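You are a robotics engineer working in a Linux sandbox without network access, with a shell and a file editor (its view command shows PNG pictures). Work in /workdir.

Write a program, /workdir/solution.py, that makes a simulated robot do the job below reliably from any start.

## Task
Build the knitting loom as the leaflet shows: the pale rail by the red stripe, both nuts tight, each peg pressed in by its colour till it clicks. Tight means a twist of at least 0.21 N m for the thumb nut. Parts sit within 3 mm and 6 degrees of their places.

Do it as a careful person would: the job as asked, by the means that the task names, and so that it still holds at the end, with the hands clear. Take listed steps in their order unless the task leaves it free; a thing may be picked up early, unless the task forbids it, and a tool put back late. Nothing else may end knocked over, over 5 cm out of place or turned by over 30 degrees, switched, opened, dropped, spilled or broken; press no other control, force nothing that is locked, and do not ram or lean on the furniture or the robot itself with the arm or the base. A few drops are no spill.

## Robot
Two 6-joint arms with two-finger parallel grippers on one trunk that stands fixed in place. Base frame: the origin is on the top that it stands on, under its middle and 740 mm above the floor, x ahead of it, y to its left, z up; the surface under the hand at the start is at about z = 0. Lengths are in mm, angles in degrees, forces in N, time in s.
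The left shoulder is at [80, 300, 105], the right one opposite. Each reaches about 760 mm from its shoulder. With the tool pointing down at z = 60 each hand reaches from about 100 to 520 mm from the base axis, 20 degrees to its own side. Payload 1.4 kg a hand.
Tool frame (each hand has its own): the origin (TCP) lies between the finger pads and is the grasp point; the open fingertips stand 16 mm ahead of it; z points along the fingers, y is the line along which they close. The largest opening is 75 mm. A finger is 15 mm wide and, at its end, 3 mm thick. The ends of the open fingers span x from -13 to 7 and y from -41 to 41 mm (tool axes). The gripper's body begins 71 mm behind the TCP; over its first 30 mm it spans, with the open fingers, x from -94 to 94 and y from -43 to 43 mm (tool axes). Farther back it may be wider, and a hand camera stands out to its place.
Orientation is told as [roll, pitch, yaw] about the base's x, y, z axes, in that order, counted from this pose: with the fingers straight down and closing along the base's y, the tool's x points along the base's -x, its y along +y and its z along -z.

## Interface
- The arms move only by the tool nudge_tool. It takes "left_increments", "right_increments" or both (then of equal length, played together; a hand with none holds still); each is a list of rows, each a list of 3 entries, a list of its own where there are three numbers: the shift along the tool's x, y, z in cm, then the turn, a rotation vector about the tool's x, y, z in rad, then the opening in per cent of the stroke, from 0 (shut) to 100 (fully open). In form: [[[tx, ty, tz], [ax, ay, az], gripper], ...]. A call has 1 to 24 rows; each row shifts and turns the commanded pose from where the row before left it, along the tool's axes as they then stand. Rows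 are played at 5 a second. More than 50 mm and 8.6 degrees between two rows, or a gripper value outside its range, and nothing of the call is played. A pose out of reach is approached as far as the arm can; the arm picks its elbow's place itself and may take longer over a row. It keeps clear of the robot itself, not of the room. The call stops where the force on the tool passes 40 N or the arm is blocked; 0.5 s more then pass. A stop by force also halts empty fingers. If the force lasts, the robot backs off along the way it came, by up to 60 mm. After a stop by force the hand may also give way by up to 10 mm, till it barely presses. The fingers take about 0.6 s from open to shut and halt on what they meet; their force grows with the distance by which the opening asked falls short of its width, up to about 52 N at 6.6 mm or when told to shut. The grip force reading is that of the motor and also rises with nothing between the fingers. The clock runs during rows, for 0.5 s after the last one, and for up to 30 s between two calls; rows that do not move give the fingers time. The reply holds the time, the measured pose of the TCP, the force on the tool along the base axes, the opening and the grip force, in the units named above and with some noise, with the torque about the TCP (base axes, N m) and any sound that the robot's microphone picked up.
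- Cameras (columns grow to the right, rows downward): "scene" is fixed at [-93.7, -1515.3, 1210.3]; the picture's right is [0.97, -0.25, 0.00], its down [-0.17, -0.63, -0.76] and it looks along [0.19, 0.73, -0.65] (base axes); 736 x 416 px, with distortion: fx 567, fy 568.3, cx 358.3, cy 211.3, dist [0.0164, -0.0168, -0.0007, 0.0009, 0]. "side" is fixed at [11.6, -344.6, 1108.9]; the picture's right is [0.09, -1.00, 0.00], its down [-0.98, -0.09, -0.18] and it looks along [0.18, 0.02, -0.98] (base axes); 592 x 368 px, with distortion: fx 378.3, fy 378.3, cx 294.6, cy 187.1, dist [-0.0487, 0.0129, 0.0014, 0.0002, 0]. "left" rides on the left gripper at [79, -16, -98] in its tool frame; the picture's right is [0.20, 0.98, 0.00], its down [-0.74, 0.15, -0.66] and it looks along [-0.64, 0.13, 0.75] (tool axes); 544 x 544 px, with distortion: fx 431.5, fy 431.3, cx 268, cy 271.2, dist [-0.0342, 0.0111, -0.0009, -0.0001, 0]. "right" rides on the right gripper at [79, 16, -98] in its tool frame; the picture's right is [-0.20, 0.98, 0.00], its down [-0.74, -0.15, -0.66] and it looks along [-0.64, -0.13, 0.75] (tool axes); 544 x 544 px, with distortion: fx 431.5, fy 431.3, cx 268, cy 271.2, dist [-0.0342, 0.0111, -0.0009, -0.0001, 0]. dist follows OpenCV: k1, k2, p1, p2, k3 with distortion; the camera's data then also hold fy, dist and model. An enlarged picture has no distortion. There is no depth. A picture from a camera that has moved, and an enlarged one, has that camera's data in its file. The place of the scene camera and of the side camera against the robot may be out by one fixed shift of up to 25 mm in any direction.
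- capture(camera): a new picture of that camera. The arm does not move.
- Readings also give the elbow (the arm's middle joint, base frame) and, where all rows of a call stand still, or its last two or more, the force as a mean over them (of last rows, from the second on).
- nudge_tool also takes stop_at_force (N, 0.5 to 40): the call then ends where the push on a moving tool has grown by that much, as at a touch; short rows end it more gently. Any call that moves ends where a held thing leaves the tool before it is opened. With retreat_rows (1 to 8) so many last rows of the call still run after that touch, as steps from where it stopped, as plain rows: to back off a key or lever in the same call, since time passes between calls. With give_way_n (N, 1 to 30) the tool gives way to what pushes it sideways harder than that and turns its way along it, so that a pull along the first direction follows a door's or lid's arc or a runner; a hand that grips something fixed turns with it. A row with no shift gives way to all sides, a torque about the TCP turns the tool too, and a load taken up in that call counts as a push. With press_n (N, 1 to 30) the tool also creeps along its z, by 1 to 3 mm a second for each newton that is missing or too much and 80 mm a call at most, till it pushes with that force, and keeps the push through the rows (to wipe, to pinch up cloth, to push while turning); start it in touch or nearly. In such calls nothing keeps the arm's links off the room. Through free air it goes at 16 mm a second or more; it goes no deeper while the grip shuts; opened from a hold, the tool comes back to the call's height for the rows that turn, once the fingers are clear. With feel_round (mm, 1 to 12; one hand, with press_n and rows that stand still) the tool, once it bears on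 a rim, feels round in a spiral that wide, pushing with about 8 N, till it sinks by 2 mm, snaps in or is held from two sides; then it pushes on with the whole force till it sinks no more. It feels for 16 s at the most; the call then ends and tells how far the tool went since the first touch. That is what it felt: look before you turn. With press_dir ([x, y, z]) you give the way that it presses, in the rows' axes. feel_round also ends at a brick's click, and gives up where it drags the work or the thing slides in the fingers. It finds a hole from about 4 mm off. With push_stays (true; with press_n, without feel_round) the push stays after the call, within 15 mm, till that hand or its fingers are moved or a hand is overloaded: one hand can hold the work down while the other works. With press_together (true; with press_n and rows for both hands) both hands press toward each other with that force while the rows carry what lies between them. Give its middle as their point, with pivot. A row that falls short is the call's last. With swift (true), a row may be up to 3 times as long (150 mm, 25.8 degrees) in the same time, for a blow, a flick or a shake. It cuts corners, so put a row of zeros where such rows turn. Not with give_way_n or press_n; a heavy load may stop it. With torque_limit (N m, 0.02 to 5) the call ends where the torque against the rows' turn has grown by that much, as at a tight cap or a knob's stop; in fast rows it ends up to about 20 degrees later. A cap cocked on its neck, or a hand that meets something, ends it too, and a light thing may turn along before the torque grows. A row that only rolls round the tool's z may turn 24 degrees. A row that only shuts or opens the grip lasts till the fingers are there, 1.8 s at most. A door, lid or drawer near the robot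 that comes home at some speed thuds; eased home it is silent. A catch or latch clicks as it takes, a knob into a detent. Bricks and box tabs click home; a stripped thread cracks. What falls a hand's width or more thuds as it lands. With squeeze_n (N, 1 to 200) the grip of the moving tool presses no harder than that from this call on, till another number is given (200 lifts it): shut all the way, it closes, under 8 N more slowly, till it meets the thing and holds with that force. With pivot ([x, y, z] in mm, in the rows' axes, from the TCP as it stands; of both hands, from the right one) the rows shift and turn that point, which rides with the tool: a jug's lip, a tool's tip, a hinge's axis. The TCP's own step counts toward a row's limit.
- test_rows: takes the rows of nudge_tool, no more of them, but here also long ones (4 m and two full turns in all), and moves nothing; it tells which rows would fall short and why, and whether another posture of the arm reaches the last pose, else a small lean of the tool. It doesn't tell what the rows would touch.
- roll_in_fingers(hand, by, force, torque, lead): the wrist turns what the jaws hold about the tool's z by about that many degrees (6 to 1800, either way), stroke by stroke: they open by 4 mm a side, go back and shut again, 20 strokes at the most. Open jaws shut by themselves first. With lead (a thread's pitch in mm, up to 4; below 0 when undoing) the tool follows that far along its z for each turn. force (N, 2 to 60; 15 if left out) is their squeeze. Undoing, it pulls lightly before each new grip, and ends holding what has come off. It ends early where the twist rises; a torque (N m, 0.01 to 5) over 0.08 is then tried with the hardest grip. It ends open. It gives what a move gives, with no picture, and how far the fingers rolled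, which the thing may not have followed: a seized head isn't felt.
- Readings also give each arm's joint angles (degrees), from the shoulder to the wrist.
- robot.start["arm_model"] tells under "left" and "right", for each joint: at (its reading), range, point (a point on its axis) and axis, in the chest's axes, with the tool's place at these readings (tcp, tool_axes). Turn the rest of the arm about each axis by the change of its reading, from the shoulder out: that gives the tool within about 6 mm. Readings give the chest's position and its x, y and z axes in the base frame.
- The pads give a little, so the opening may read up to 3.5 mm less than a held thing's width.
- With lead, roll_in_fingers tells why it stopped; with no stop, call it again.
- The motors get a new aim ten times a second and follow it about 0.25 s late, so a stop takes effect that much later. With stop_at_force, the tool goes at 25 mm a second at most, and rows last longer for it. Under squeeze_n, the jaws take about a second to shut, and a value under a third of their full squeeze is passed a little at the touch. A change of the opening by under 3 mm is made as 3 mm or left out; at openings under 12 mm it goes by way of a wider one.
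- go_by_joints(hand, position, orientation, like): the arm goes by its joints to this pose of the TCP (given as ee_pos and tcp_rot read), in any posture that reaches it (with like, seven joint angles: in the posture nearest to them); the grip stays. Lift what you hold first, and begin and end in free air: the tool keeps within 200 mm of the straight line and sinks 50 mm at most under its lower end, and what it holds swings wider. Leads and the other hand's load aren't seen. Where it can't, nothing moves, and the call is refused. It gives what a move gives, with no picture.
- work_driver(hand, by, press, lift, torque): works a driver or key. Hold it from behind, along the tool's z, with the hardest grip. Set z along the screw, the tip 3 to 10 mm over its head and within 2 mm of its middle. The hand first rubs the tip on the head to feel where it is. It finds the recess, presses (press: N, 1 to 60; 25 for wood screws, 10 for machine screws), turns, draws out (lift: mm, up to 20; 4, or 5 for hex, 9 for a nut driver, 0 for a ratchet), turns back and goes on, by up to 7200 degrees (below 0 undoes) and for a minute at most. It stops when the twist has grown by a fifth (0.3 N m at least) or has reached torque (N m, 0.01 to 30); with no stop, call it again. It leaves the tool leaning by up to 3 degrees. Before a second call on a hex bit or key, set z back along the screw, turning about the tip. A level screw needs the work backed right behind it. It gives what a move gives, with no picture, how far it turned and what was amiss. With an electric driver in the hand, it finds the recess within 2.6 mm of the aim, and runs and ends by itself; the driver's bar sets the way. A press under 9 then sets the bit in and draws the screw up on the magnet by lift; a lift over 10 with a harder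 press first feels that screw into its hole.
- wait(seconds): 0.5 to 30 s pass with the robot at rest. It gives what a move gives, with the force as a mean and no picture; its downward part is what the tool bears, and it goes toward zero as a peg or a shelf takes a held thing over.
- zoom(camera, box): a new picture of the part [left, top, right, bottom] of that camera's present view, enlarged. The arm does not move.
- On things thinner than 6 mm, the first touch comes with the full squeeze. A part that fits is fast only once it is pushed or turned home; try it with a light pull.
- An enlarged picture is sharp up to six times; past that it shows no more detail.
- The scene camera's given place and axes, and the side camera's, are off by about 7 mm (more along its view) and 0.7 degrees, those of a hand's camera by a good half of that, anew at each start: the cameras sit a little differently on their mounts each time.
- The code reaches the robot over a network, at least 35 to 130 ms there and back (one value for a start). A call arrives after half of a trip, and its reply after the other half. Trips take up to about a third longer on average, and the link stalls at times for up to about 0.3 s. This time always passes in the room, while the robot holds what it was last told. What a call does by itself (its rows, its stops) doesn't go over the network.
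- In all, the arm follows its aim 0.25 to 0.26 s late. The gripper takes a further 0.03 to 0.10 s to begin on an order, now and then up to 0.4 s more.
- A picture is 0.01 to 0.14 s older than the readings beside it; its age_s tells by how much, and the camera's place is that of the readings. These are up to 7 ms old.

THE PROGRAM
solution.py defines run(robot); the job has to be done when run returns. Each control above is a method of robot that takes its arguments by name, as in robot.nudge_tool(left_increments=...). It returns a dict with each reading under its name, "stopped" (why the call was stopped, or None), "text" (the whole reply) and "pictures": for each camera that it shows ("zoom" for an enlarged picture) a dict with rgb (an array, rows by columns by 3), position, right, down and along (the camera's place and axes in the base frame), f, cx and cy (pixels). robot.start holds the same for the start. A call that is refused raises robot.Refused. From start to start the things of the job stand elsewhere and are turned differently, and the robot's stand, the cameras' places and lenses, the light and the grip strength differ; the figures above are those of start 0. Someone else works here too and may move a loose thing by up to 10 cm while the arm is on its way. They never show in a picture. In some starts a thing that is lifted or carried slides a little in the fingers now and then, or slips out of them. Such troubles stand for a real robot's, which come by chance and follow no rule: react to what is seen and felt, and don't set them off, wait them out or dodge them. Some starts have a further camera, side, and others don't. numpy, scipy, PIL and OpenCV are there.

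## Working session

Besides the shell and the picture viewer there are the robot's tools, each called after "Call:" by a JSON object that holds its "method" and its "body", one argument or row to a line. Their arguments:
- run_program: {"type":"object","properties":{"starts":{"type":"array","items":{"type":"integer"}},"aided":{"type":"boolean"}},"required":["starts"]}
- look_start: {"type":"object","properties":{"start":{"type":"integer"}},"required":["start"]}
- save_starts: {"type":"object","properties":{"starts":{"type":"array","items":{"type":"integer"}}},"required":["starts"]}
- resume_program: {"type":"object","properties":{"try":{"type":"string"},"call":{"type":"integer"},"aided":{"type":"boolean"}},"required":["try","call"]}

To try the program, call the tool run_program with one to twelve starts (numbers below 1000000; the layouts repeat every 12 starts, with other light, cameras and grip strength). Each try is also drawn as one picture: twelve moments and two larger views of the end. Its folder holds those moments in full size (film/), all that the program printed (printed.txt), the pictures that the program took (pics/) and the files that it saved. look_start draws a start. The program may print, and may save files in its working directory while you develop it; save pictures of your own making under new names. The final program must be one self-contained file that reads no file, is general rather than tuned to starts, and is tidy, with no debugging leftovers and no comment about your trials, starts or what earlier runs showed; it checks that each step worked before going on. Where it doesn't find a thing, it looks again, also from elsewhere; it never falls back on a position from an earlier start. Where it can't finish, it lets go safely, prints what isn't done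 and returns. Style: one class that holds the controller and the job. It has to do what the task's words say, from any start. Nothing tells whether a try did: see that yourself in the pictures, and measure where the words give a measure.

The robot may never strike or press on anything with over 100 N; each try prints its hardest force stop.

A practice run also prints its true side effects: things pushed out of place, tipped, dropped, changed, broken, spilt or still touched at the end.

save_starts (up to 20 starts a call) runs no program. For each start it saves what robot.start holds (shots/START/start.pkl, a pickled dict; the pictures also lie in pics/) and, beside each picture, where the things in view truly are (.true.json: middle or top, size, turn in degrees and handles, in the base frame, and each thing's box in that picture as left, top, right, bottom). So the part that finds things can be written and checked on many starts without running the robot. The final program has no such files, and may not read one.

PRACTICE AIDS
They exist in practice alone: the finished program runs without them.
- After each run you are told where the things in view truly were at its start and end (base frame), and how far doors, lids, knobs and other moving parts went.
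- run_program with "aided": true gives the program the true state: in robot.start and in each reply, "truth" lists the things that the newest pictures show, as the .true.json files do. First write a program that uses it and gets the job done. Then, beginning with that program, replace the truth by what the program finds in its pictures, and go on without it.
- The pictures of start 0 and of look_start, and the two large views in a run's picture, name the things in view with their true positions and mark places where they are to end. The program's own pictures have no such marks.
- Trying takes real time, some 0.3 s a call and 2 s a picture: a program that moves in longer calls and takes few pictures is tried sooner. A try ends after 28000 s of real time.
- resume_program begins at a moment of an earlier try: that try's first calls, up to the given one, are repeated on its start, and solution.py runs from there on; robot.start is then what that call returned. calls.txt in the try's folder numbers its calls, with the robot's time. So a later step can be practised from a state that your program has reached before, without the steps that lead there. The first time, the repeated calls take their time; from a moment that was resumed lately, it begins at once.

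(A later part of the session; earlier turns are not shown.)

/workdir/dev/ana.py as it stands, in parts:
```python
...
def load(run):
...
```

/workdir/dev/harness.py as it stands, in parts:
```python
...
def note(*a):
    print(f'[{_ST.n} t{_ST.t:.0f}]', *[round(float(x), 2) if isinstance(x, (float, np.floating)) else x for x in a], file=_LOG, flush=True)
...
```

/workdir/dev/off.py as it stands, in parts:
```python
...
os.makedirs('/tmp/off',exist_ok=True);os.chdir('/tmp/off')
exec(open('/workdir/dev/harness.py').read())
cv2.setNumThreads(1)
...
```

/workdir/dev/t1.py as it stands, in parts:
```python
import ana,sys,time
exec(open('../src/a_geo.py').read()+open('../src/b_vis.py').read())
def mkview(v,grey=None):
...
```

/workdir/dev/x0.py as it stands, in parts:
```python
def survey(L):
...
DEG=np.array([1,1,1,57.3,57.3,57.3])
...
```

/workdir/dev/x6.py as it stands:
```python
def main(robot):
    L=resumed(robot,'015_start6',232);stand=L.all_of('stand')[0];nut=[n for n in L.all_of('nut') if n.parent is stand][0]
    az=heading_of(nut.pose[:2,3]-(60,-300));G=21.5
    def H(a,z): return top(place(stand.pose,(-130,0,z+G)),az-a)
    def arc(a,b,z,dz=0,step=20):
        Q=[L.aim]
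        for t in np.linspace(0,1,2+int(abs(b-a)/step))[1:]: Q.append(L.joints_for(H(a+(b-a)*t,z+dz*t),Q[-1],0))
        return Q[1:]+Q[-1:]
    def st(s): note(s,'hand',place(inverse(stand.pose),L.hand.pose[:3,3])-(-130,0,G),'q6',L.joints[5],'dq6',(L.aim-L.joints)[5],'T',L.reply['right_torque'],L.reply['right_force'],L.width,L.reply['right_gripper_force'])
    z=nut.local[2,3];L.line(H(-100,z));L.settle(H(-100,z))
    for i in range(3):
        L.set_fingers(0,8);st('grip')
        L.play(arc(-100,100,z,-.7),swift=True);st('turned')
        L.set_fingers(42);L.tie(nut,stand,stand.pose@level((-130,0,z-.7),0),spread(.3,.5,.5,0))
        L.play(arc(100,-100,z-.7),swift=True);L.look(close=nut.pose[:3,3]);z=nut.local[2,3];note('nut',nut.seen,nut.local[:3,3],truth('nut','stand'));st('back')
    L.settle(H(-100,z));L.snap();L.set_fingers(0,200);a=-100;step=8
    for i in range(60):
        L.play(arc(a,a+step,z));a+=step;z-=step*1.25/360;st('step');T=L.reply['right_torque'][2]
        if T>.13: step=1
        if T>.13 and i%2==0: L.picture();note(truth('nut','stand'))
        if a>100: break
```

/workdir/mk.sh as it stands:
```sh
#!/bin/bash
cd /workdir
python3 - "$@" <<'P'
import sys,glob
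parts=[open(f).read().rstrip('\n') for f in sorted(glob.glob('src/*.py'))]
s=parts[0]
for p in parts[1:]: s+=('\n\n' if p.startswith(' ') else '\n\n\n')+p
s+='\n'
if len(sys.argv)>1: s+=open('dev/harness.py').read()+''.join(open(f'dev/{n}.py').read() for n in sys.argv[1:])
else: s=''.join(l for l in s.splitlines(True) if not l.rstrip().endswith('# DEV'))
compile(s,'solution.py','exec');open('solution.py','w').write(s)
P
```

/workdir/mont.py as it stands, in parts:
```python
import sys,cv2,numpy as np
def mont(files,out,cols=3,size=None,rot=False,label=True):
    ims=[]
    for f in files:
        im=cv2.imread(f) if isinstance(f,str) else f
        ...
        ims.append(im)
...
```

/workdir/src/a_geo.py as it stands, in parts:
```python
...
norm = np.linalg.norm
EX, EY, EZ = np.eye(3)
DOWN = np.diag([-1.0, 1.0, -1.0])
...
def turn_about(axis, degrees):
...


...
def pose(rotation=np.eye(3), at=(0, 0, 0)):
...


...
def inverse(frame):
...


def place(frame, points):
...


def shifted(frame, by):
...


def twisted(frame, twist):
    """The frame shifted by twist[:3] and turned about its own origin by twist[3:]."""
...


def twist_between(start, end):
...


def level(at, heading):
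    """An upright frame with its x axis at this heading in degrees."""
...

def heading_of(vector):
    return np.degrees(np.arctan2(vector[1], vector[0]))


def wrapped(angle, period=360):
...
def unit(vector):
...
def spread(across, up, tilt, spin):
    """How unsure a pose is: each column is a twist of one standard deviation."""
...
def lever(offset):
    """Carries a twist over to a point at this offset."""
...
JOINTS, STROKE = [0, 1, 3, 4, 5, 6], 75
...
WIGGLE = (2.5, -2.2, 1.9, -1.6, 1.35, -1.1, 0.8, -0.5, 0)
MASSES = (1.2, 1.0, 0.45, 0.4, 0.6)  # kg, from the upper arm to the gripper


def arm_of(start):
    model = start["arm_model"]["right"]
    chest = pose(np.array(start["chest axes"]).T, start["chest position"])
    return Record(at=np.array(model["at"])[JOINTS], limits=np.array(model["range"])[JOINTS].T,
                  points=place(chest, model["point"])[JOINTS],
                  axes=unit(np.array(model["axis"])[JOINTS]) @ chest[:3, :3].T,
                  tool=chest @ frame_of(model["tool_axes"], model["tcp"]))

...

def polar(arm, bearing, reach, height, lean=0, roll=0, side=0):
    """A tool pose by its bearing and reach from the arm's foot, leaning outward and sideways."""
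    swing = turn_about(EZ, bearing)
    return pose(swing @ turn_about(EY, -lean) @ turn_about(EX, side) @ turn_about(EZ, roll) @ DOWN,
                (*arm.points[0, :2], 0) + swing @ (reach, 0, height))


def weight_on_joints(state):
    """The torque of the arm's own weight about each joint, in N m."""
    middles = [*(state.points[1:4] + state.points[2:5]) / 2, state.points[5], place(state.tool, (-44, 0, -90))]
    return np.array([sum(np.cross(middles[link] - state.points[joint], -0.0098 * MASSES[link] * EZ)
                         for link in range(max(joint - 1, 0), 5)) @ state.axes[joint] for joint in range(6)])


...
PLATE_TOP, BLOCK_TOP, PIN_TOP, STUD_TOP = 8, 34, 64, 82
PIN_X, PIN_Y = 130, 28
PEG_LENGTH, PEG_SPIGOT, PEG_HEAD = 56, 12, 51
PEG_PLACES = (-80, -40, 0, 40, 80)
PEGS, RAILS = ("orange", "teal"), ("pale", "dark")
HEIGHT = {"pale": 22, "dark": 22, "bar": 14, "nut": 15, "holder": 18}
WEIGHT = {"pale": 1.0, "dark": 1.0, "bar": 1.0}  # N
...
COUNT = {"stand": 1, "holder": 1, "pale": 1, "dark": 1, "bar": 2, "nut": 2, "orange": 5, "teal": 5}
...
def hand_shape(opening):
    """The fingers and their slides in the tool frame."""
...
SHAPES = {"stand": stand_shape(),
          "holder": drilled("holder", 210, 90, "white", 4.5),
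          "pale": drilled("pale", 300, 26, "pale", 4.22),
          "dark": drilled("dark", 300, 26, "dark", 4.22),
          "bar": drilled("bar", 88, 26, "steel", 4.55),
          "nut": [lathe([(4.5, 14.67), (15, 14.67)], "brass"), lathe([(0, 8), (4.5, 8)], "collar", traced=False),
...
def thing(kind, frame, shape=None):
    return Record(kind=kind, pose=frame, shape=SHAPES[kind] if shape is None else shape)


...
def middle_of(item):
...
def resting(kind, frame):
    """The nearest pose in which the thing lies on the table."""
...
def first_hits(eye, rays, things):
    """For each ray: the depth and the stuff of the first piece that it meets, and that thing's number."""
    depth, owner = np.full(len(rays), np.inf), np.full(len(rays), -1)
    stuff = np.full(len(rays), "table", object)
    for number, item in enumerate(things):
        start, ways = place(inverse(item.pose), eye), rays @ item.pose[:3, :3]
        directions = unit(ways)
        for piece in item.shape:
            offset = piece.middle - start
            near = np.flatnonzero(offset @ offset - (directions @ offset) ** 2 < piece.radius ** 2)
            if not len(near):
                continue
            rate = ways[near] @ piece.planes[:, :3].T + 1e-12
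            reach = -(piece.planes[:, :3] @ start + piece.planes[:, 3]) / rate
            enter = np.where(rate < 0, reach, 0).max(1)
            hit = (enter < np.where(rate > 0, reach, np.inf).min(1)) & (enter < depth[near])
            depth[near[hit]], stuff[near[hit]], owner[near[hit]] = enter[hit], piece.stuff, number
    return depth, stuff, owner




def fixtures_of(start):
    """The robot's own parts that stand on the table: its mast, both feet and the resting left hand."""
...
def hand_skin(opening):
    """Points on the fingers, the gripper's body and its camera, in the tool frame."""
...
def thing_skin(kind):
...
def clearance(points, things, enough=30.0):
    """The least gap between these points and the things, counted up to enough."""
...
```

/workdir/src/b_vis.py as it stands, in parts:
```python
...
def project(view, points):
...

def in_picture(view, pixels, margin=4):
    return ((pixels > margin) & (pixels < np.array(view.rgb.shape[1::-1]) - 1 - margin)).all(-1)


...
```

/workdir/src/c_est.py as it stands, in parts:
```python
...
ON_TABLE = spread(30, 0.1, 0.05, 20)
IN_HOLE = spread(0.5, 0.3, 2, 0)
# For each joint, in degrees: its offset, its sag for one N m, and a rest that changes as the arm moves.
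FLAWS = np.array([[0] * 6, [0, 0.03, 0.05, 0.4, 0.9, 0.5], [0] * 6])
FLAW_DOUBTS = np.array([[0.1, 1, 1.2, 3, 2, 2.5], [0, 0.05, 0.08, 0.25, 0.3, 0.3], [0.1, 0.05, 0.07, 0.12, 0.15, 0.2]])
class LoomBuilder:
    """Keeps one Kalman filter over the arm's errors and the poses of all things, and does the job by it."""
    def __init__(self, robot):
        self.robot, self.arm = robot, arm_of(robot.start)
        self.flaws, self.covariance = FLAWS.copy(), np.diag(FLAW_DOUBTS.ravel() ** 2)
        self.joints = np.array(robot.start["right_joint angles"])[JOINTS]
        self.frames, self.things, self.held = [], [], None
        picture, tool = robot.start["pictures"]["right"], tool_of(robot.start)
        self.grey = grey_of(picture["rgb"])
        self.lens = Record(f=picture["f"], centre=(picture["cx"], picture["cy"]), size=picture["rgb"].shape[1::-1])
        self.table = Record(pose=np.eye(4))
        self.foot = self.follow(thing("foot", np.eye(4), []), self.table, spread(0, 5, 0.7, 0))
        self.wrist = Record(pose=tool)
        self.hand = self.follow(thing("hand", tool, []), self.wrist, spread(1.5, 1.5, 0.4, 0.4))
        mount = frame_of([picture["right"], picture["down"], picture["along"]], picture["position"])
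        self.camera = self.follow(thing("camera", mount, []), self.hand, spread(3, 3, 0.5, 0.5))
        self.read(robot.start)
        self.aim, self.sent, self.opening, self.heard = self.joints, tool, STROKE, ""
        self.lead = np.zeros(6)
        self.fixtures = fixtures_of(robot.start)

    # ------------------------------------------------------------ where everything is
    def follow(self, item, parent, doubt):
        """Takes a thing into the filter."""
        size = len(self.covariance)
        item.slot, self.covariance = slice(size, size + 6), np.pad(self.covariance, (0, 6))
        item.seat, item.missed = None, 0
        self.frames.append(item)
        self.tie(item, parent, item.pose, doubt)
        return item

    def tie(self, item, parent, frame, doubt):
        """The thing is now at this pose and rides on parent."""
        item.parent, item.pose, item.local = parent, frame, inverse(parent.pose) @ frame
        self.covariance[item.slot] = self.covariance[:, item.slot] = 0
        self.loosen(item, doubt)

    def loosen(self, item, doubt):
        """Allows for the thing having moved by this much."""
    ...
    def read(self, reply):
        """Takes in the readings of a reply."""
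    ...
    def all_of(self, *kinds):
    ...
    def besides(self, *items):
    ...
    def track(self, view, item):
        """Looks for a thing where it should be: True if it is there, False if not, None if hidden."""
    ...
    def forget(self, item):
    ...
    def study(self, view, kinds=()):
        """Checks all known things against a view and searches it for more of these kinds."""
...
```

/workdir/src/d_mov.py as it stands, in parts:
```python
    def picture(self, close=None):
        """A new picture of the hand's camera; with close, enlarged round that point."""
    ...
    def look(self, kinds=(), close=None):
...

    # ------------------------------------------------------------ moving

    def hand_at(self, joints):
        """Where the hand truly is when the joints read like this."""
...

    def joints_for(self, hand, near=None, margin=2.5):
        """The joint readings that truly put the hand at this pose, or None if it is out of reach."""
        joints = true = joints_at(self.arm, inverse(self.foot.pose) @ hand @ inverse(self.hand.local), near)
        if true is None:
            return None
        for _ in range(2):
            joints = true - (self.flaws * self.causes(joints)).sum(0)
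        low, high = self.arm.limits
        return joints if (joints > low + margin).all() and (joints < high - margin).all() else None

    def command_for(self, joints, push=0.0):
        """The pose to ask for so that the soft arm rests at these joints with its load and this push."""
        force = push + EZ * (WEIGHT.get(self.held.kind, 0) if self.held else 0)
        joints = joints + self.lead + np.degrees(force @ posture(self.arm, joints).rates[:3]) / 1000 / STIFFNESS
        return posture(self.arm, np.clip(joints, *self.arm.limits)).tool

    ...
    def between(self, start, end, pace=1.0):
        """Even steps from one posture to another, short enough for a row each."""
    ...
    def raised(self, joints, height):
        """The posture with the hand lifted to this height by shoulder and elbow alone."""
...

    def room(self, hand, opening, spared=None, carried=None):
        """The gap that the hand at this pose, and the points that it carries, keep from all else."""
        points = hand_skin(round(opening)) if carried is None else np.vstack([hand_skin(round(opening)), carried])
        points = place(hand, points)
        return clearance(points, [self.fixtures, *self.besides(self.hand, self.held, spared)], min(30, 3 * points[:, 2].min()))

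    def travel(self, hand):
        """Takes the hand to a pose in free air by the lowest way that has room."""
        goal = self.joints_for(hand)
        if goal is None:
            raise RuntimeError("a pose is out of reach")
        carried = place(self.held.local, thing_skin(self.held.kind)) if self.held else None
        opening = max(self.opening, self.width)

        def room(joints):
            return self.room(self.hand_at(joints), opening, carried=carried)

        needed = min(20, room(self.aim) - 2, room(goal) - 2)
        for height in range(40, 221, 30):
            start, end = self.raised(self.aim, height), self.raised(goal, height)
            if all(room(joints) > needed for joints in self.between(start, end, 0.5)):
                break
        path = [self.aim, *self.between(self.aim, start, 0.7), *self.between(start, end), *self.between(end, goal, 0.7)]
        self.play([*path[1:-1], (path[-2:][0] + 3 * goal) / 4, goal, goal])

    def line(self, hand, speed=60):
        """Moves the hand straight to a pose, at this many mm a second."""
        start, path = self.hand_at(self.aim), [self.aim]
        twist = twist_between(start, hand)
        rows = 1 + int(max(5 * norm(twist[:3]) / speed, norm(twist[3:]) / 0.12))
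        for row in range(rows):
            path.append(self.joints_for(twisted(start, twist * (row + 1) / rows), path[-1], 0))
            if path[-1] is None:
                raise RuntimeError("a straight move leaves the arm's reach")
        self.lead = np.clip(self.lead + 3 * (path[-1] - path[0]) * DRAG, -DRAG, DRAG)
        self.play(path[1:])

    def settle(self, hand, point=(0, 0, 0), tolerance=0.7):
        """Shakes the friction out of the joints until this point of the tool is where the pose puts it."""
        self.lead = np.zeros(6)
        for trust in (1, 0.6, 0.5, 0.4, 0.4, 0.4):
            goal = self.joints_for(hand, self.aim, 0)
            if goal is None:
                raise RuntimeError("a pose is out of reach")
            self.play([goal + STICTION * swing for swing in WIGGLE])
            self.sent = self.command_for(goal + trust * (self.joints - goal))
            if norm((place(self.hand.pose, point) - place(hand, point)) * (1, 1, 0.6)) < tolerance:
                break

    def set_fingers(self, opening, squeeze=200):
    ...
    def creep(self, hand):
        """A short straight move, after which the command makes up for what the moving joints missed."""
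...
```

View /workdir/v/a.png

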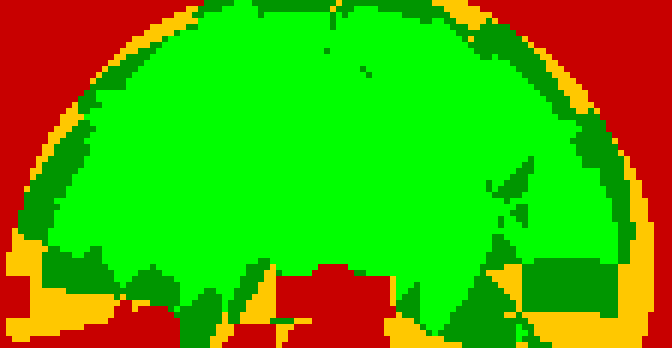

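```bash
cd /workdir && python3 - <<'P'
s=open('src/a_geo.py').read()
a=s.index('def polar(');b=s.index('def weight_on_joints')
s=s[:a]+s[b:]
s=s.replace('''MASSES = (1.2, 1.0, 0.45, 0.4, 0.6)  # kg, from the upper arm to the gripper
''','''MASSES = (1.2, 1.0, 0.45, 0.4, 0.6)  # kg, from the upper arm to the gripper
NEAR, FAR, TUCKED = (-15, 107, 85, 90, 0), (-5, 84, 83, 90, 0), (-28, 120, 85, 90)
# Postures that together show all of the table within reach, and each joint at work.
VIEWS = np.array([(-12, -5, 106, 78, 90, 38), (24, -28, 121, 63, 90, 0), (9, 1, 101, 84, 66, -17),
                  (50, 1, 101, 84, 115, 16), (44, -5, 106, 78, 90, -72),
                  *[(bearing, *TUCKED, -108) for bearing in (45, 0, -50)], (-75, *NEAR),
                  *[(bearing, *FAR) for bearing in (-80, -55, -28, 0, 28, 53, 77)],
                  *[(bearing, *NEAR) for bearing in (77, 47, 15, -15, -45)],
                  *[(bearing, *TUCKED, 108) for bearing in (-45, 0, 50)]], float)
''')
s=s.replace('''def heading_of(vector):''','''def facing(heading, lean=0):
    """The hand's axes when its camera looks along this heading and its fingers lean that way."""
    return turn_about(EZ, heading) @ turn_about(EY, -lean) @ DOWN


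def heading_of(vector):''')
s=s.replace('''    return depth, stuff, owner




''','''    return depth, stuff, owner


''')
s+='''


GRIP_DEPTH = 9.5  # how far ahead of the TCP the fingertips hold a part
NUT_GRIP, PITCH = 12, 1.25
TIGHT = 0.32  # N m, half as much again as the job asks for


def lies(item):
    return item.kind in PEGS and item.pose[2, 2] < 0.9


def grips_for(item):
    """The ways to take a part; from a direct one it can be built in without being put down first."""
    if lies(item):
        holds = [(EZ * along, heading, width) for along, width in ((PEG_HEAD, 16), (34, 12.5), (20, 12.5))
                 for heading in (0, 180)] + [(EZ * PEG_LENGTH / 2, heading, PEG_LENGTH) for heading in (90, 270)]
    elif item.kind in PEGS:
        holds = [(EZ * PEG_HEAD, heading, 16) for heading in range(0, 360, 20)]
    elif item.kind == "nut":
        holds = [(EZ * NUT_GRIP, heading, 29.5) for heading in range(0, 360, 20)]
    else:
        holds = [((along, 0, 9.5), heading, 26) for along in (0, -15, 15) for heading in (0, 180)]
    return [Record(spot=spot, heading=heading, width=width, lean=lean, opening=width + 14,
                   direct=lean == 0 and (number == 0 or not lies(item)),
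                   cost=abs(lean) / 30 + abs(spot[0]) / 15 + (width == PEG_LENGTH))
            for number, (spot, heading, width) in enumerate(holds) for lean in (0, 15, -15, 28, -28, 42)]


def hand_on(item, grip, back=0):
    """The hand's pose for a grip, drawn back along its fingers."""
    heading = heading_of(item.pose[:3, 2]) if lies(item) else heading_of(item.pose[:3, 0]) * (item.kind in WEIGHT)
    axes = facing(heading + grip.heading, grip.lean)
    return pose(axes, place(item.pose, grip.spot) + EZ * abs(grip.lean) / 25 - axes[:, 2] * (GRIP_DEPTH + back))


def leaflet():
    """The steps in their order: which part goes where on what, and how far above that it first meets it."""
    def step(name, kind, on, seat, height, entry, headings=range(0, 360, 20)):
        return Record(name=name, kind=kind, on=on, seat=seat, height=height, entry=entry, headings=headings)

    rail_top = BLOCK_TOP + HEIGHT["pale"]
    bar_top, ends = rail_top + HEIGHT["bar"], (("left", -PIN_X), ("right", PIN_X))
    for rail, y in zip(RAILS, (-PIN_Y, PIN_Y)):
        yield step(f"{rail} rail", rail, "stand", (0, y), BLOCK_TOP, PIN_TOP - BLOCK_TOP, (0, 180))
    for end, x in ends:
        yield step(f"{end} clamp bar", "bar", "stand", (x, 0), rail_top, STUD_TOP - rail_top, (90, 270))
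    for end, x in ends:
        yield step(f"{end} thumb nut", "nut", "stand", (x, 0), bar_top, STUD_TOP - bar_top)
    for rail, colours in (("dark", ("teal", "orange")), ("pale", ("orange", "teal"))):
        for number, x in enumerate(PEG_PLACES):
            yield step(f"peg {number + 1} of the {rail} rail", colours[number % 2], rail, (x, 0),
                       HEIGHT[rail] - PEG_SPIGOT, PEG_SPIGOT)
'''
open('src/a_geo.py','w').write(s)

s=open('src/b_vis.py').read().rstrip('\n')
s+='''


CELL = 5
TABLE = np.moveaxis(np.mgrid[-100:700:CELL, -1000:400:CELL, 0:1][..., 0], 0, -1).astype(float)


def bare_table_in(view, things):
    """Which cells of the table a view shows, and which of them look bare."""
    pixels, eye = project(view, TABLE), view.camera[:3, 3]
    shown = in_picture(view, pixels, 8) & (norm(TABLE - eye, axis=2) < 700)
    shown[shown] = first_hits(eye, TABLE[shown] - eye, things)[2] < 0
    light = np.log(cv2.GaussianBlur(np.maximum(view.rgb.mean(2), 0), (0, 0), 1) + 0.05)
    colour = cv2.blur(view.rgb, (5, 5))
    busy = cv2.morphologyEx(light, cv2.MORPH_GRADIENT, np.ones((5, 5))) > 0.2
    covered = cv2.dilate(np.uint8(busy | (np.ptp(colour, axis=2) > 0.16 * (colour.max(2) + 0.05))), np.ones((11, 11)))
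    return shown, shown & (cv2.remap(covered, pixels.astype(np.float32), None, cv2.INTER_NEAREST) == 0)


def clutter_gaps(covered, things):
    """For each cell of the table, how far it is from large things that aren't part of the kit."""
    covered = np.uint8(covered)
    for item in things:
        cells = (place(item.pose, thing_skin(item.kind)) - TABLE[0, 0])[:, 1::-1] / CELL
        cv2.polylines(covered, [cv2.convexHull(cells.astype(np.int32))], True, 0, 11)
    _, labels, stats, _ = cv2.connectedComponentsWithStats(cv2.morphologyEx(covered, cv2.MORPH_OPEN, np.ones((2, 2))))
    clutter = np.uint8((labels > 0) & (stats[labels, cv2.CC_STAT_AREA] > 300))
    clutter = cv2.morphologyEx(clutter, cv2.MORPH_CLOSE, np.ones((15, 15)))
    outside, inside = (cv2.distanceTransform(mask, cv2.DIST_L2, 5) for mask in (1 - clutter, clutter))
    return CELL * np.minimum(outside - inside, 100)
'''
open('src/b_vis.py','w').write(s)

s=open('src/c_est.py').read()
s=s.replace('''        self.fixtures = fixtures_of(robot.start)
''','''        self.fixtures, self.clutter = fixtures_of(robot.start), np.full(TABLE.shape[:2], 500.0)
''')
s=s.replace("item.seat, item.missed = None, 0","item.seat, item.seen, item.missed, item.fast = None, None, 0, False")
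open('src/c_est.py','w').write(s)

s=open('src/d_mov.py').read()
s=s.replace('''    # ------------------------------------------------------------ moving
''','''    def survey(self):
        """Looks all round; learns the arm's errors, where the kit lies and where other things stand."""
        views = []
        for joints in VIEWS:
            self.travel(self.hand_at(joints))
            views.append(self.picture())
            views[-1].reply = self.reply
        self.track(views[-1], self.hand)
        for kinds, view in product((["stand"], ["holder", *RAILS, "bar", "nut"], PEGS), views):
            self.read(view.reply)
            view.fits = []  # DEV
            self.study(view, kinds)
        cells = []
        for view in views:
            self.read(view.reply)
            self.record(view)  # DEV
            cells.append(bare_table_in(view, [self.fixtures, *self.besides()]))
        shown, bare = np.any(cells, axis=0)
        self.clutter = clutter_gaps(shown & ~bare, self.things)
        note('survey', {k: len(self.all_of(k)) for k in COUNT})  # DEV

    def search(self, kind, found, near):
        """Looks for things of a kind, first round this place and then everywhere, until found() holds."""
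        def off_centre(joints):
            camera = self.hand_at(joints) @ self.camera.local
            return norm(near - camera[:3, 3]) / 600 - unit(near - camera[:3, 3]) @ unit(camera[:3, :3] @ (0, -0.2, 1)) * 3

        for joints in sorted(VIEWS, key=off_centre):
            self.travel(self.hand_at(joints))
            self.look([kind])
            if found():
                return True
        return False

    # ------------------------------------------------------------ moving
''')
a=s.index('    def room(');b=s.index('    def line(')
s=s[:a]+'''    def room(self, hand, opening, spared=None, carried=None):
        """The gaps that the hand at this pose, with the points that it carries, keeps from known things and clutter."""
        points = hand_skin(round(opening)) if carried is None else np.vstack([hand_skin(round(opening)), carried])
        points = place(hand, points)
        cells = np.clip((points - TABLE[0, 0])[:, :2] / CELL, 0, np.array(self.clutter.shape) - 1).astype(int)
        others = [self.fixtures, *self.besides(self.hand, self.held, spared)]
        return np.array([clearance(points, others, min(30, 8 + points[:, 2].min())),
                         np.maximum(self.clutter[tuple(cells.T)], points[:, 2] - CLUTTER_TOP).min()])

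    def carried(self):
        return place(self.held.local, thing_skin(self.held.kind)) if self.held else None

    def travel(self, hand):
        """Takes the hand to a pose in free air by the lowest way that has room."""
        goal, carried, opening = self.reach(hand), self.carried(), max(self.opening, self.width)

        def room(joints):
            return self.room(self.hand_at(joints), opening, carried=carried)

        needed, ways = np.minimum(18, np.minimum(room(self.aim), room(goal)) - 2), []
        for height in range(40, 221, 20):
            start, end = self.raised(self.aim, height), self.raised(goal, height)
            least = np.min([needed, *map(room, self.between(start, end, 0.5))], axis=0)
            ways.append(((needed - least) @ (1, 0.1) + height / 100, start, end))
            if (least >= needed).all():
                break
        _, start, end = min(ways, key=lambda way: way[0])
        path = [self.aim, *self.between(self.aim, start, 0.7), *self.between(start, end), *self.between(end, goal, 0.7)]
        self.lead = np.zeros(6)
        self.play([*path[1:-1], (path[-2:][0] + 3 * goal) / 4, goal, goal])

'''+s[b:]
s=s.replace('''    def command_for(''','''    def reach(self, hand, near=None):
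        joints = self.joints_for(hand, near, 0)
        if joints is None:
            raise RuntimeError("a pose is out of reach")
        return joints

    def command_for(''')
s=s.replace('''            path.append(self.joints_for(twisted(start, twist * (row + 1) / rows), path[-1], 0))
            if path[-1] is None:
                raise RuntimeError("a straight move leaves the arm's reach")
''','''            path.append(self.reach(twisted(start, twist * (row + 1) / rows), path[-1]))
''')
s=s.replace('''            goal = self.joints_for(hand, self.aim, 0)
            if goal is None:
                raise RuntimeError("a pose is out of reach")
''','''            goal = self.reach(hand, self.aim)
''')
s=s.replace("margin=2.5):","margin=4):")
open('src/d_mov.py','w').write(s)
s=open('src/c_est.py').read()
s=s.replace("IN_HOLE = spread(0.5, 0.3, 2, 0)\n","IN_HOLE = spread(0.5, 0.3, 2, 0)\nCLUTTER_TOP = 160\n")
open('src/c_est.py','w').write(s)
P
cat > src/e_plan.py <<'P'
    # ------------------------------------------------------------ choosing how

    def strain(self, hands, roll=0):
        """How awkward the worst of these poses is: by the wrist's roll and by a stretched elbow."""
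        worst, joints = 0, None
        for hand in hands:
            joints = self.joints_for(hand, joints)
            if joints is None or joints[2] < 33:
                return np.inf
            worst = max(worst, ((joints[5] - roll) / 100) ** 2 + max(50 - joints[2], 0) / 6)
        return worst

    def risk(self, item, grip, spared):
        """How risky a grip is; it also settles how far the fingers open for it."""
        strain = self.strain([hand_on(item, grip, back) for back in (0, HOVER)])
        if strain == np.inf:
            return strain
        choices = []
        for play in (7, 5, 3.5, 2.5):
            rooms = [self.room(hand_on(item, grip, back), grip.width + 2 * play, spared) for back in (0, 8, 20)]
            choices.append((min(play, np.min(rooms, axis=0)[0]), play))
            if choices[-1][0] > play - 1:
                break
        gap, play = max(choices)
        grip.opening = grip.width + 2 * play
        gap = min(gap, self.room(hand_on(item, grip, HOVER), STROKE, spared)[0])
        return grip.cost + strain + 0.5 * max(5.5 - gap, 0) ** 2 + max(20 - rooms[0][1], 0) / 5

    def best_grip(self, items, spared=None):
        """The least risky way to take one of these parts: its risk, the part and the grip."""
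        options = [(DETOUR * (not grip.direct) + min(item.missed, 3) + lies(item), item, grip)
                   for item in items for grip in grips_for(item) if grip.direct or spared is None]
        best = (np.inf, None, None)
        for extra, item, grip in sorted(options, key=lambda option: option[0] + option[2].cost):
            if extra + grip.cost < best[0] - 0.1:
                best = min(best, (extra + self.risk(item, grip, spared or item), item, grip), key=lambda entry: entry[0])
        return best

    def best_seating(self, step, parent):
        """Which way round the held part goes to its place, as its pose on parent."""
        def risk(goal):
            hand = parent.pose @ goal @ inverse(self.held.local)
            strain = self.strain([hand, shifted(hand, EZ * (step.entry + 25))], -70 * (step.kind == "nut"))
            return strain + max(6 - self.room(hand, self.width + 12)[0], 0) / 2

        return min((level((*step.seat, step.height), heading) for heading in step.headings), key=risk)

    def best_resting_place(self):
        """The hand's pose that lays the held part on free table, where it can be taken again directly."""
        item, carried = self.held, self.carried()
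        lowest = min(place(self.hand.pose, carried)[:, 2].min(), place(self.hand.pose, hand_skin(20))[:, 2].min() - 1)
        centred = shifted(self.hand.pose, -np.r_[middle_of(item)[:2], lowest])
        spots = [place(level((*self.arm.points[0, :2], 0), bearing), EX * reach)
                 for bearing in range(-80, 81, 8) for reach in range(210, 391, 30)]
        others, best = [self.fixtures, *self.besides(self.hand, item)], (np.inf, None)
        for spot in sorted(spots, key=lambda spot: norm(spot - middle_of(item))):
            way = norm(spot - middle_of(item)) / 100
            if way + 1.5 > best[0] or clearance(spot[None] + 5 * EZ, others, 50) < 35:
                continue
            for heading in range(0, 360, 20):
                hand = level(spot, heading) @ centred
                risk = way + self.strain([hand, hand @ pose(at=-HOVER * EZ)])
                if risk < best[0] and clearance(place(hand, carried), others) > 18:
                    risk += np.maximum((8, 20) - self.room(hand, self.width + 14), 0).sum()
                    risk += self.best_grip([thing(item.kind, resting(item.kind, hand @ item.local))], item)[0] - lies(item)
                    best = min(best, (risk, hand), key=lambda entry: entry[0])
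        if best[1] is None:
            raise RuntimeError("there is no free place on the table")
        return best[1]

    def swivel_way(self, lane):
        """The hand's poses that hook the held peg's tip under a rail and lift its head till it hangs."""
        stand, head = self.all_of("stand")[0], place(self.held.local, EZ * PEG_HEAD)
        axes = facing(90)
        return [stand.pose @ lane @ pose(axes, (0, PIN_Y + 13 + away, height) - axes @ head) for away, height in SWIVEL]

    def best_lane(self):
        def risk(lane):
            way = self.swivel_way(lane)
            gaps = np.min([self.room(hand, self.width, carried=self.carried()) for hand in way[:2]]
                          + [self.room(hand, self.width) for hand in way[2:-2]], axis=0)
            return self.strain(way) + np.maximum((9, 20) - gaps, 0) @ (1, 0.1) + norm(way[0][:3, 3] - self.hand.pose[:3, 3]) / 300

        return min((level((x, 0, 0), side) for x in range(-80, 81, 20) for side in (0, 180)), key=risk)
P
cat > src/f_job.py <<'P'
    # ------------------------------------------------------------ handling parts

    def confirm(self, item, close):
        """Makes sure that a part still lies where it did; if it doesn't, finds it and calls for a new plan."""
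        before = place(item.pose, np.outer((0, 50), EZ if item.kind not in WEIGHT else EX))
        self.look()
        seen = item.seen
        if close or not seen:
            self.look(close=middle_of(item))
        if not (item.seen or seen):
            item.missed += 1
            if item.parent is not self.table and item.parent.seen:
                self.tie(item, self.table, item.pose, ON_TABLE)
            self.line(shifted(self.hand.pose, 20 * EZ))
            self.find(item)
            raise RuntimeError(f"a {item.kind} part was not where it had been")
        if abs(place(item.pose, np.outer((0, 50), EZ if item.kind not in WEIGHT else EX)) - before).max() > 7:
            raise RuntimeError(f"a {item.kind} part has moved")

    def find(self, item):
        if not self.search(item.kind, lambda: item.seen, middle_of(item)):
            self.forget(item)

    def check_hold(self, close=None):
        """Looks how the held part sits in the fingers."""
        for doubt in (spread(0.2, 0.2, 0.4, 0.2), spread(3, 3, 5, 2), spread(7, 5, 14, 4)):
            self.loosen(self.held, doubt)
            self.look(close=close)
            if self.held.seen:
                return
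        raise RuntimeError("the held part doesn't show in the fingers")

    def pick(self, item, grip):
        note('pick', item.kind, middle_of(item), grip)  # DEV
        self.opening = STROKE
        self.travel(hand_on(item, grip, HOVER))
        self.confirm(item, close=True)
        self.opening = grip.opening
        above = 28 if item.kind in RAILS else 22
        self.line(hand_on(item, grip, above))
        self.settle(hand_on(item, grip, above), tolerance=1.2)
        self.confirm(item, close=False)
        self.creep(hand_on(item, grip, above - 6))
        self.line(hand_on(item, grip), 30)
        note('at grip', twist_between(hand_on(item, grip), self.hand.pose) * DEG, self.reply['right_force'])  # DEV
        self.set_fingers(0, 20 if item.kind in PEGS else 200)
        if abs(self.width - grip.width + 0.8) > 3:
            raise RuntimeError(f"the fingers missed a {item.kind} part")
        self.held = item
        self.tie(item, self.hand, item.pose, spread(1.5, 0.7, 2, 3))
        self.line(self.hand_at(self.aim) @ pose(at=-30 * EZ))
        self.check_hold()
        note('held', self.width, place(item.local, grip.spot), item.local[:3, 2])  # DEV

    def let_go(self, parent, frame, doubt, seat=None):
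        """Opens the fingers; the part that they held now rests on parent."""
        item = self.held
        self.set_fingers(min(self.width + 12, STROKE))
        self.held = None
        self.tie(item, parent, frame, doubt, seat)

    def withdraw(self):
        self.line(self.hand_at(self.aim) @ pose(at=-32 * EZ))
        self.look()

    def put_down(self):
        hand, item = self.best_resting_place(), self.held
        note('put down', hand[:3, 3])  # DEV
        self.travel(hand @ pose(at=-25 * EZ))
        self.line(hand @ pose(at=-8 * EZ))
        self.creep(hand @ pose(at=-4 * EZ))
        self.creep(hand)
        self.let_go(self.table, resting(item.kind, item.pose), spread(3, 0.1, 0.05, 6))
        self.withdraw()

    def stand_peg_up(self):
        """Swivels the held peg between the fingertips from lying to hanging, against the edge of a rail."""
        lane, peg = self.best_lane(), self.held
        self.travel(self.swivel_way(lane)[0])
        self.check_hold()
        way, head = self.swivel_way(lane), place(peg.local, EZ * PEG_HEAD)
        note('swivel', lane[:3, 3], head, peg.local[:3, 2])  # DEV
        self.line(way[1])
        self.set_fingers(0, 8)
        for hand in way[2:]:
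            self.line(hand, 40)
            note(' sw', twist_between(hand, self.hand.pose) * DEG, self.width, self.reply['right_force'])  # DEV
        self.set_fingers(0)
        self.tie(peg, self.hand, self.hand.pose @ pose(turn_about(EX, 180), head + EZ * PEG_HEAD),
                 lever(-EZ * PEG_HEAD) @ spread(1.5, 1, 5, 0))
        self.check_hold()
        note('swivelled', self.width, place(peg.local, EZ * PEG_HEAD), peg.local[:3, 2])  # DEV

    def seat(self, step, parent):
        """Sets the held part on its pins, on its stud or into its hole."""
        item, goal = self.held, self.best_seating(step, parent)

        def hand(height):
            return shifted(parent.pose @ goal, EZ * height) @ inverse(item.local)

        def height():
            return (item.pose - parent.pose @ goal)[2, 3]

        off = lambda: twist_between(goal, inverse(parent.pose) @ item.pose) * DEG  # DEV
        self.travel(hand(step.entry + 22))
        for _ in range(5):
            self.check_hold()
            self.line(hand(step.entry + 10))
            self.settle(hand(step.entry + 10), item.local[:3, 3], 2)
            self.check_hold()
            self.check_hold(close=item.pose[:3, 3])
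            note('hover', off())  # DEV
            self.settle(hand(step.entry + 10), item.local[:3, 3])
            for above in (6, 2.5):
                self.creep(hand(step.entry + above))
                note(above, off())  # DEV
            self.line(hand(step.entry - (3 if step.kind == "nut" else 6)), 15)
            note('in', off(), self.reply['right_force'])  # DEV
            if step.kind == "nut":
                self.turn_nut(item, self.roll_at(item), SWEEP, 2)
                break
            if height() < step.entry - 3:
                self.line(hand(-2), 25)
                note('down', off(), self.reply['right_force'])  # DEV
                if height() < (7 if step.kind in PEGS else 2.5):
                    break
            self.line(hand(step.entry + 10), 30)
        else:
            raise RuntimeError(f"the {step.name} doesn't go into its place")
        if step.kind in PEGS:
            self.heard = ""
            for push in (5, 10, 15, 20, 25, 30):
                self.play([self.aim] * 2, [-EZ * (push - 2.5), -EZ * push])
                note('push', push, off(), self.reply['right_force'], self.width)  # DEV
                if "click" in self.heard:
                    item.fast = True
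                    break
            self.play([self.aim] * 4, np.outer(np.linspace(push, 0, 5)[1:], -EZ))
        self.let_go(parent, shifted(parent.pose @ goal, EZ * max(height(), 0)), spread(0.4, 1.2, 0.5, 0.3), step.seat)
        if step.kind != "nut":
            self.withdraw()
            note('left', item.seen, twist_between(goal, item.local) * DEG)  # DEV

    # ------------------------------------------------------------ nuts

    def roll_at(self, nut):
        """How far the hand is turned clockwise from facing away from the arm's foot."""
        return wrapped(heading_of(nut.pose[:3, 3] - self.arm.points[0]) - heading_of(-self.hand_at(self.aim)[:3, 0]))

    def hand_round(self, nut, roll, sunk=0.0):
        bearing = heading_of(nut.pose[:3, 3] - self.arm.points[0])
        return pose(facing(bearing - roll), nut.pose[:3, 3] + EZ * (NUT_GRIP + GRIP_DEPTH - sunk))

    def turn_nut(self, nut, start, end, push=0):
        """Turns the hand about the stud and gives the twist that the wrist then reports."""
        path = [self.aim]
        for roll in np.linspace(start, end, 2 + int(abs(end - start) / 20))[1:]:
            path.append(self.reach(self.hand_round(nut, roll, PITCH * (roll + SWEEP) / 360), path[-1]))
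        self.lead = np.zeros(6)
        self.play(path[1:] + path[-1:], [-EZ * push] * len(path), swift=True)
        return self.reply["right_torque"][2]

    def tighten(self, nut, step):
        """Runs the nut down in quick strokes, then turns it on by feel until it is tight."""
        idle = []
        for _ in range(24):
            self.turn_nut(nut, self.roll_at(nut), -SWEEP)
            self.look(close=middle_of(nut))
            gap = nut.local[2, 3] - step.height
            note('nut', nut.seen, nut.local[:3, 3], twist_between(self.hand_round(nut, -SWEEP), self.hand.pose) * DEG)  # DEV
            if not nut.seen:
                raise RuntimeError(f"the {step.name} doesn't show on its stud")
            if norm(self.hand.pose[:3, 3] - self.hand_round(nut, -SWEEP)[:3, 3]) > 2 or gap < PITCH:
                self.settle(self.hand_round(nut, -SWEEP), tolerance=1.2)
            self.set_fingers(0, 20 if gap > PITCH else 200)
            if gap > PITCH:
                idle.append(self.turn_nut(nut, -SWEEP, SWEEP))
            else:
                nut.fast = self.feel_tight(nut, min(np.median(idle or [0.1]), 0.2))
            self.set_fingers(42)
            self.tie(nut, nut.parent, shifted(nut.pose, -EZ * np.clip(gap, 0, PITCH * SWEEP / 180)), spread(0.2, 0.5, 0.3, 0), nut.seat)
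            if nut.fast:
                break
        self.withdraw()

    def feel_tight(self, nut, idle):
        """One slow stroke, in steps that shrink as the twist grows. Tells whether the nut got tight."""
        roll, twists = -SWEEP, [0, 0]
        while roll < SWEEP and min(twists[-2:]) < TIGHT and sum(twist > 0.85 * TIGHT for twist in twists) < 8:
            stride = np.clip(50 * (TIGHT - twists[-1]), 1.5, 15)
            twists.append(self.turn_nut(nut, roll, min(roll + stride, SWEEP)) - idle)
            roll += stride
        note('twists', idle, np.array(twists))  # DEV
        self.turn_nut(nut, self.roll_at(nut), self.roll_at(nut) - 2.5)
        return np.mean(twists[-3:]) > 0.85 * TIGHT

    # ------------------------------------------------------------ the job

    def parent_of(self, step):
        if not self.all_of(step.on) and not self.search(step.on, lambda: self.all_of(step.on), self.hand.pose[:3, 3]):
            raise RuntimeError(f"the {step.on} is nowhere to be seen")
        return self.all_of(step.on)[0]

    def part_in(self, step):
        """The part that sits in this step's place, if any."""
        return next((item for item in self.all_of(step.kind)
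                     if item.seat == step.seat and item.parent.kind == step.on), None)

    def loose(self, kind):
        return [item for item in self.all_of(kind) if item.parent.kind in ("table", "holder")]

    def advance(self, step):
        """Does the next thing that this step needs."""
        parent, item = self.parent_of(step), self.part_in(step)
        if item and step.kind == "nut":
            self.tighten(item, step)
        elif item:
            item.fast = True
        elif self.held and lies(self.held):
            self.stand_peg_up()
        elif self.held:
            self.seat(step, parent)
        elif self.loose(step.kind):
            _, item, grip = self.best_grip(self.loose(step.kind))
            if item is None:
                raise RuntimeError(f"the {step.name} is out of reach")
            self.pick(item, grip)
            if not grip.direct:
                self.put_down()
        else:
            self.search(step.kind, lambda: self.loose(step.kind), parent.pose[:3, 3])

    def recover(self):
        """Gets the hand clear after something went wrong, and looks for what it may have lost."""
        self.play([self.aim] * 3)
        lost = self.held if self.width < 8 else None
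        if lost:
            self.held = None
            self.tie(lost, self.table, resting(lost.kind, lost.pose), ON_TABLE)
            lost.missed = 1
        if not self.held:
            self.set_fingers(max(self.opening, min(self.width + 12, STROKE)))
        self.play(self.between(self.aim, self.raised(self.aim, min(self.hand.pose[2, 3] + 35, 150)), 0.3))
        if lost:
            self.opening = STROKE
            self.find(lost)

    def complete(self, step):
        for _ in range(16):
            if self.part_in(step) and self.part_in(step).fast:
                return True
            note('==', step.name); self.snap()  # DEV
            try:
                self.advance(step)
            except RuntimeError as trouble:
                note('TROUBLE', trouble)  # DEV
                self.recover()
        return False

    def build(self):
        if not self.things:  # DEV
            self.survey()
        for step in leaflet():
            if not self.complete(step):
                print("not done:", step.name)
                break


def run(robot):
    LoomBuilder(robot).build()
P
python3 - <<'P'
s=open('/workdir/src/c_est.py').read()
s=s.replace("CLUTTER_TOP = 160\n",'''CLUTTER_TOP = 160
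HOVER = 50  # how far short of a grip the hand stops to look
DETOUR = 4  # the risk that is put on laying a part down and taking it again
SWEEP = 112  # degrees to either side in a stroke on a nut
# The way of a peg's head as the peg is stood up: away from the rail's side, and above the table.
SWIVEL = ((62, 50), (62, 22.5), (28, 22.5), (20, 45), (12, 62), (4, 67), (22, 80))
''')
s=s.replace('self.table = Record(pose=np.eye(4))','self.table = thing("table", np.eye(4), [])')
s=s.replace("        item.seat, item.seen, item.missed, item.fast = None, None, 0, False\n","")
s=s.replace('''    def tie(self, item, parent, frame, doubt):
        """The thing is now at this pose and rides on parent."""
        item.parent, item.pose, item.local = parent, frame, inverse(parent.pose) @ frame
''','''    def tie(self, item, parent, frame, doubt, seat=None):
        """The thing is now at this pose and rides on parent, loose or in a seat."""
        item.parent, item.seat, item.pose, item.local = parent, seat, frame, inverse(parent.pose) @ frame
''')
open('/workdir/src/c_est.py','w').write(s)
s=open('/workdir/src/a_geo.py').read()
s=s.replace("shape=SHAPES[kind] if shape is None else shape)","shape=SHAPES[kind] if shape is None else shape,\n                  seen=None, missed=0, fast=False)")
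open('/workdir/src/a_geo.py','w').write(s)
s=open('/workdir/dev/harness.py').read()
s+="DEG = np.array([1, 1, 1, 57.3, 57.3, 57.3])\n"
open('/workdir/dev/harness.py','w').write(s)
open('/workdir/dev/full.py','w').write("def main(robot):\n    LoomBuilder(robot).build()\n")
P
cat > dev/t9.py <<'P'
exec(open('/workdir/dev/off.py').read())
def world(s):
    W,D=pickle.load(open(f'/tmp/off/views{s}.pk','rb'));L=LoomBuilder.__new__(LoomBuilder);L.__dict__=D;L.table.kind='table';cells=[]
    for w in W:
        w.rgb=w.rgb.astype(np.float32);cells.append(bare_table_in(w,[*L.things,L.fixtures,thing('hand',w.hand,hand_shape(75))]))
    shown,bare=np.any(cells,axis=0);L.clutter=clutter_gaps(shown&~bare,L.things);return L
ims=[]
for s in sys.argv[1:]:
    L=world(s);t=time.time();out=[];cv2.imwrite(f'/workdir/v/cl{s}.png',np.clip(L.clutter[::-1,::-1]*2+(L.clutter[::-1,::-1]>0)*80,0,255).astype(np.uint8))
    for it in L.things:
        if it.kind in('stand','holder'): continue
        r,_,g=L.best_grip([it]);m=middle_of(it)
        if g is None: out.append(f'{it.kind}{m[:2].round()} NONE');continue
        if r>3 or not g.direct:
            txt=f'{it.kind}{m[:2].astype(int)} r{r:.1f} {"D" if g.direct else "-"} s{g.spot[2]:.0f} h{g.heading} l{g.lean} o{g.opening-g.width:.0f} room{L.room(hand_on(it,g),g.opening,it).round().astype(int)}'
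            if not g.direct:
                keep=(L.hand.pose,it.local,L.width);L.hand.pose=hand_on(it,g);it.local=inverse(L.hand.pose)@it.pose;L.held=it;L.width=g.width;t1=time.time()
                try: txt+=f' ->{L.best_resting_place()[:3,3].astype(int)} {time.time()-t1:.0f}s'
                except RuntimeError: txt+=' NOPLACE'
                L.hand.pose,it.local,L.width=keep;L.held=None
            out.append(txt)
    print(s,round(time.time()-t),*out,sep='\n  ')
P
(python3 dev/t9.py 0 1 26 3 4 5 > /tmp/a.txt 2>&1 & python3 dev/t9.py 6 7 8 9 10 11 > /tmp/b.txt 2>&1; wait; cat /tmp/a.txt /tmp/b.txt)
```

```text
0
  5
  bar[442 -27] r5.8 - s10 h180 l-28 o14 room[11 30] ->[274  26  19] 1s
  teal[ 356 -608] r7.0 - s20 h0 l28 o14 room[ 7 16] ->[ 321 -577   18] 0s
  orange[ 149 -617] r5.5 - s20 h180 l0 o14 room[  8 153] ->[ 125 -626   17] 1s
1
  7
  nut[357  71] r4.6 - s12 h20 l15 o14 room[13 22] ->[180  68  21] 1s
  nut[263 235] r5.5 - s12 h40 l42 o14 room[ 12 100] ->[181  64  20] 0s
  orange[ 338 -477] r6.1 - s28 h90 l0 o14 room[  6 118] ->[ 416 -458   17] 0s
  teal[ 397 -514] r5.1 - s20 h180 l0 o14 room[ 8 88] ->[ 387 -513   17] 0s
  teal[ 444 -567] r5.8 - s51 h0 l15 o14 room[ 9 48] ->[ 428 -475   18] 0s
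  teal[ 376 -577] r5.1 - s51 h180 l0 o14 room[10 36] ->[ 422 -436   17] 0s
26
  3
  orange[ 320 -485] r5.1 - s20 h180 l0 o14 room[  8 102] ->[ 362 -498   17] 1s
  orange[ 112 -647] r5.1 - s51 h180 l0 o14 room[ 10 200] ->[ 144 -649   17] 0s
3
  3
  bar[402  -3] r4.7 - s10 h0 l15 o14 room[10 76] ->[359 -51  19] 0s
  teal[ 393 -530] r5.0 - s51 h180 l0 o14 room[10 54] ->[ 371 -531   17] 1s
  teal[ 440 -593] r8.6 - s20 h0 l28 o14 room[7 7] ->[ 431 -395   18] 0s
  teal[ 160 -525] r4.4 D s51 h0 l0 o14 room[  3 176]
4
  6
  nut[230 164] r4.5 - s12 h60 l15 o14 room[13 95] ->[161  11  21] 0s
  teal[ 432 -457] r5.1 - s20 h180 l0 o14 room[ 8 83] ->[ 419 -451   17] 0s
  teal[ 353 -690] r6.6 - s20 h0 l28 o14 room[ 7 30] ->[ 360 -538   18] 0s
  orange[ 144 -708] r5.2 - s20 h180 l0 o14 room[ 8 91] ->[ 120 -686   17] 0s
  orange[ 142 -387] r6.1 - s28 h270 l0 o14 room[  6 300] ->[  96 -506   17] 0s
5
  4
  bar[466   9] r4.9 - s10 h180 l28 o14 room[10 71] ->[316 -11  19] 0s
  teal[ 341 -511] r5.7 - s20 h180 l0 o14 room[  8 129] ->[ 363 -498   17] 0s
  teal[ 299 -685] r5.8 - s51 h0 l15 o14 room[ 9 20] ->[ 123 -675   18] 0s
  orange[  76 -495] r5.0 - s51 h180 l0 o14 room[ 10 321] ->[  89 -599   17] 1s
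6
  5
  orange[ 377 -596] r5.5 - s51 h180 l15 o14 room[ 9 39] ->[ 136 -612   18] 1s
  orange[ 177 -686] r5.1 - s51 h180 l0 o14 room[ 10 160] ->[ 148 -646   17] 1s
  teal[  81 -595] r5.0 - s51 h180 l0 o14 room[ 10 259] ->[ 134 -589   17] 0s
  teal[ 350 -749] r7.2 - s20 h180 l28 o14 room[ 7 14] ->[ 165 -613   18] 0s
  orange[ 195 -488] r5.1 - s20 h180 l0 o14 room[  5 208] ->[ 109 -535   17] 0s
7
  9
  nut[482  98] r7.4 - s12 h40 l42 o14 room[12 10] ->[314 -10  20] 1s
  bar[438  -8] r4.6 - s10 h180 l15 o14 room[10 70] ->[319 -11  19] 1s
  orange[ 400 -447] r6.5 - s28 h270 l0 o14 room[ 8 40] ->[ 177 -473   17] 1s
  orange[ 385 -601] r5.6 - s51 h180 l15 o14 room[ 9 29] ->[ 146 -648   18] 0s
  teal[ 360 -517] r5.0 - s34 h180 l0 o14 room[ 9 43] ->[ 387 -511   17] 1s
  teal[ 444 -503] r10.2 - s20 h0 l0 o14 room[ 8 -5] ->[ 171 -468   17] 0s
  orange[ 217 -702] r5.0 - s51 h180 l0 o14 room[ 10 130] ->[ 201 -661   17] 0s
  teal[ 297 -721] r5.6 - s34 h0 l15 o14 room[ 8 89] ->[ 172 -645   18] 0s
  orange[  80 -468] r5.0 - s20 h180 l0 o14 room[  8 324] ->[  88 -508   17] 0s
8
  3
  bar[370  53] r4.6 - s10 h0 l15 o14 room[10 84] ->[179  68  19] 0s
  nut[257 172] r5.0 - s12 h40 l28 o14 room[12 71] ->[179  66  21] 0s
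  orange[ 412 -407] r5.1 - s51 h180 l0 o14 room[10 71] ->[ 397 -425   17] 0s
  teal[ 454 -431] r5.0 - s34 h180 l0 o14 room[ 9 90] ->[ 414 -464   17] 0s
  orange[ 146 -500] r5.0 - s51 h180 l0 o14 room[ 10 215] ->[ 135 -504   17] 0s
  teal[ 159 -673] r5.1 - s20 h180 l0 o14 room[ 8 95] ->[ 173 -674   17] 0s
  teal[ 386 -531] r5.6 - s51 h180 l15 o14 room[ 9 29] ->[ 403 -484   18] 0s
9
  4
  teal[ 301 -604] r23.8 - s20 h0 l42 o5 room[ 0 75] ->[ 159 -599   17] 0s
  teal[ 322 -726] r5.8 - s51 h180 l15 o14 room[ 9 20] ->[  97 -651   18] 0s
  orange[ 130 -338] r8.0 - s51 h0 l-28 o7 room[  4 262] ->[ 149 -515   17] 0s
10
  5
  nut[158 177] r4.5 - s12 h60 l15 o14 room[ 13 167] ->[127  81  21] 0s
  bar[346  83] r4.6 - s10 h180 l15 o14 room[10 98] ->[228  49  19] 0s
  nut[240 231] r5.5 - s12 h40 l42 o14 room[ 12 113] ->[177  65  20] 0s
  teal[ 310 -401] r7.2 - s28 h90 l0 o10 room[  4 112] ->[ 334 -422   17] 0s
  teal[ 337 -609] r4.2 D s51 h0 l0 o14 room[10 10]
  teal[ 350 -531] r5.6 - s51 h180 l15 o14 room[ 9 22] ->[ 348 -509   18] 0s
  orange[ 173 -524] r5.0 - s20 h0 l0 o14 room[  7 150] ->[ 164 -507   17] 0s
11
  6
  bar[340  87] r4.8 - s10 h180 l15 o14 room[ 10 115] ->[150 -16  19] 0s
  nut[391 145] r4.9 - s12 h40 l28 o14 room[12 31] ->[228  46  21] 0s
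  orange[ 125 -182] r6.0 - s34 h180 l-28 o14 room[  8 355] ->[ 150 -110   17] 0s
  teal[ 415 -505] r6.4 - s51 h180 l28 o14 room[ 8 21] ->[ 367 -520   18] 0s
  orange[ 255 -593] r5.2 - s20 h180 l0 o14 room[ 8 52] ->[ 268 -594   17] 0s
  teal[  90 -495] r5.0 - s51 h180 l0 o14 room[ 10 255] ->[ 119 -502   17] 0s
```

```bash
cd /workdir && ./mk.sh full && python3 mont.py v/a.png 4 280 v/cl{0,1,26,3,4,5,6,7,8,9,10,11}.png
```

```text
(no output)
```

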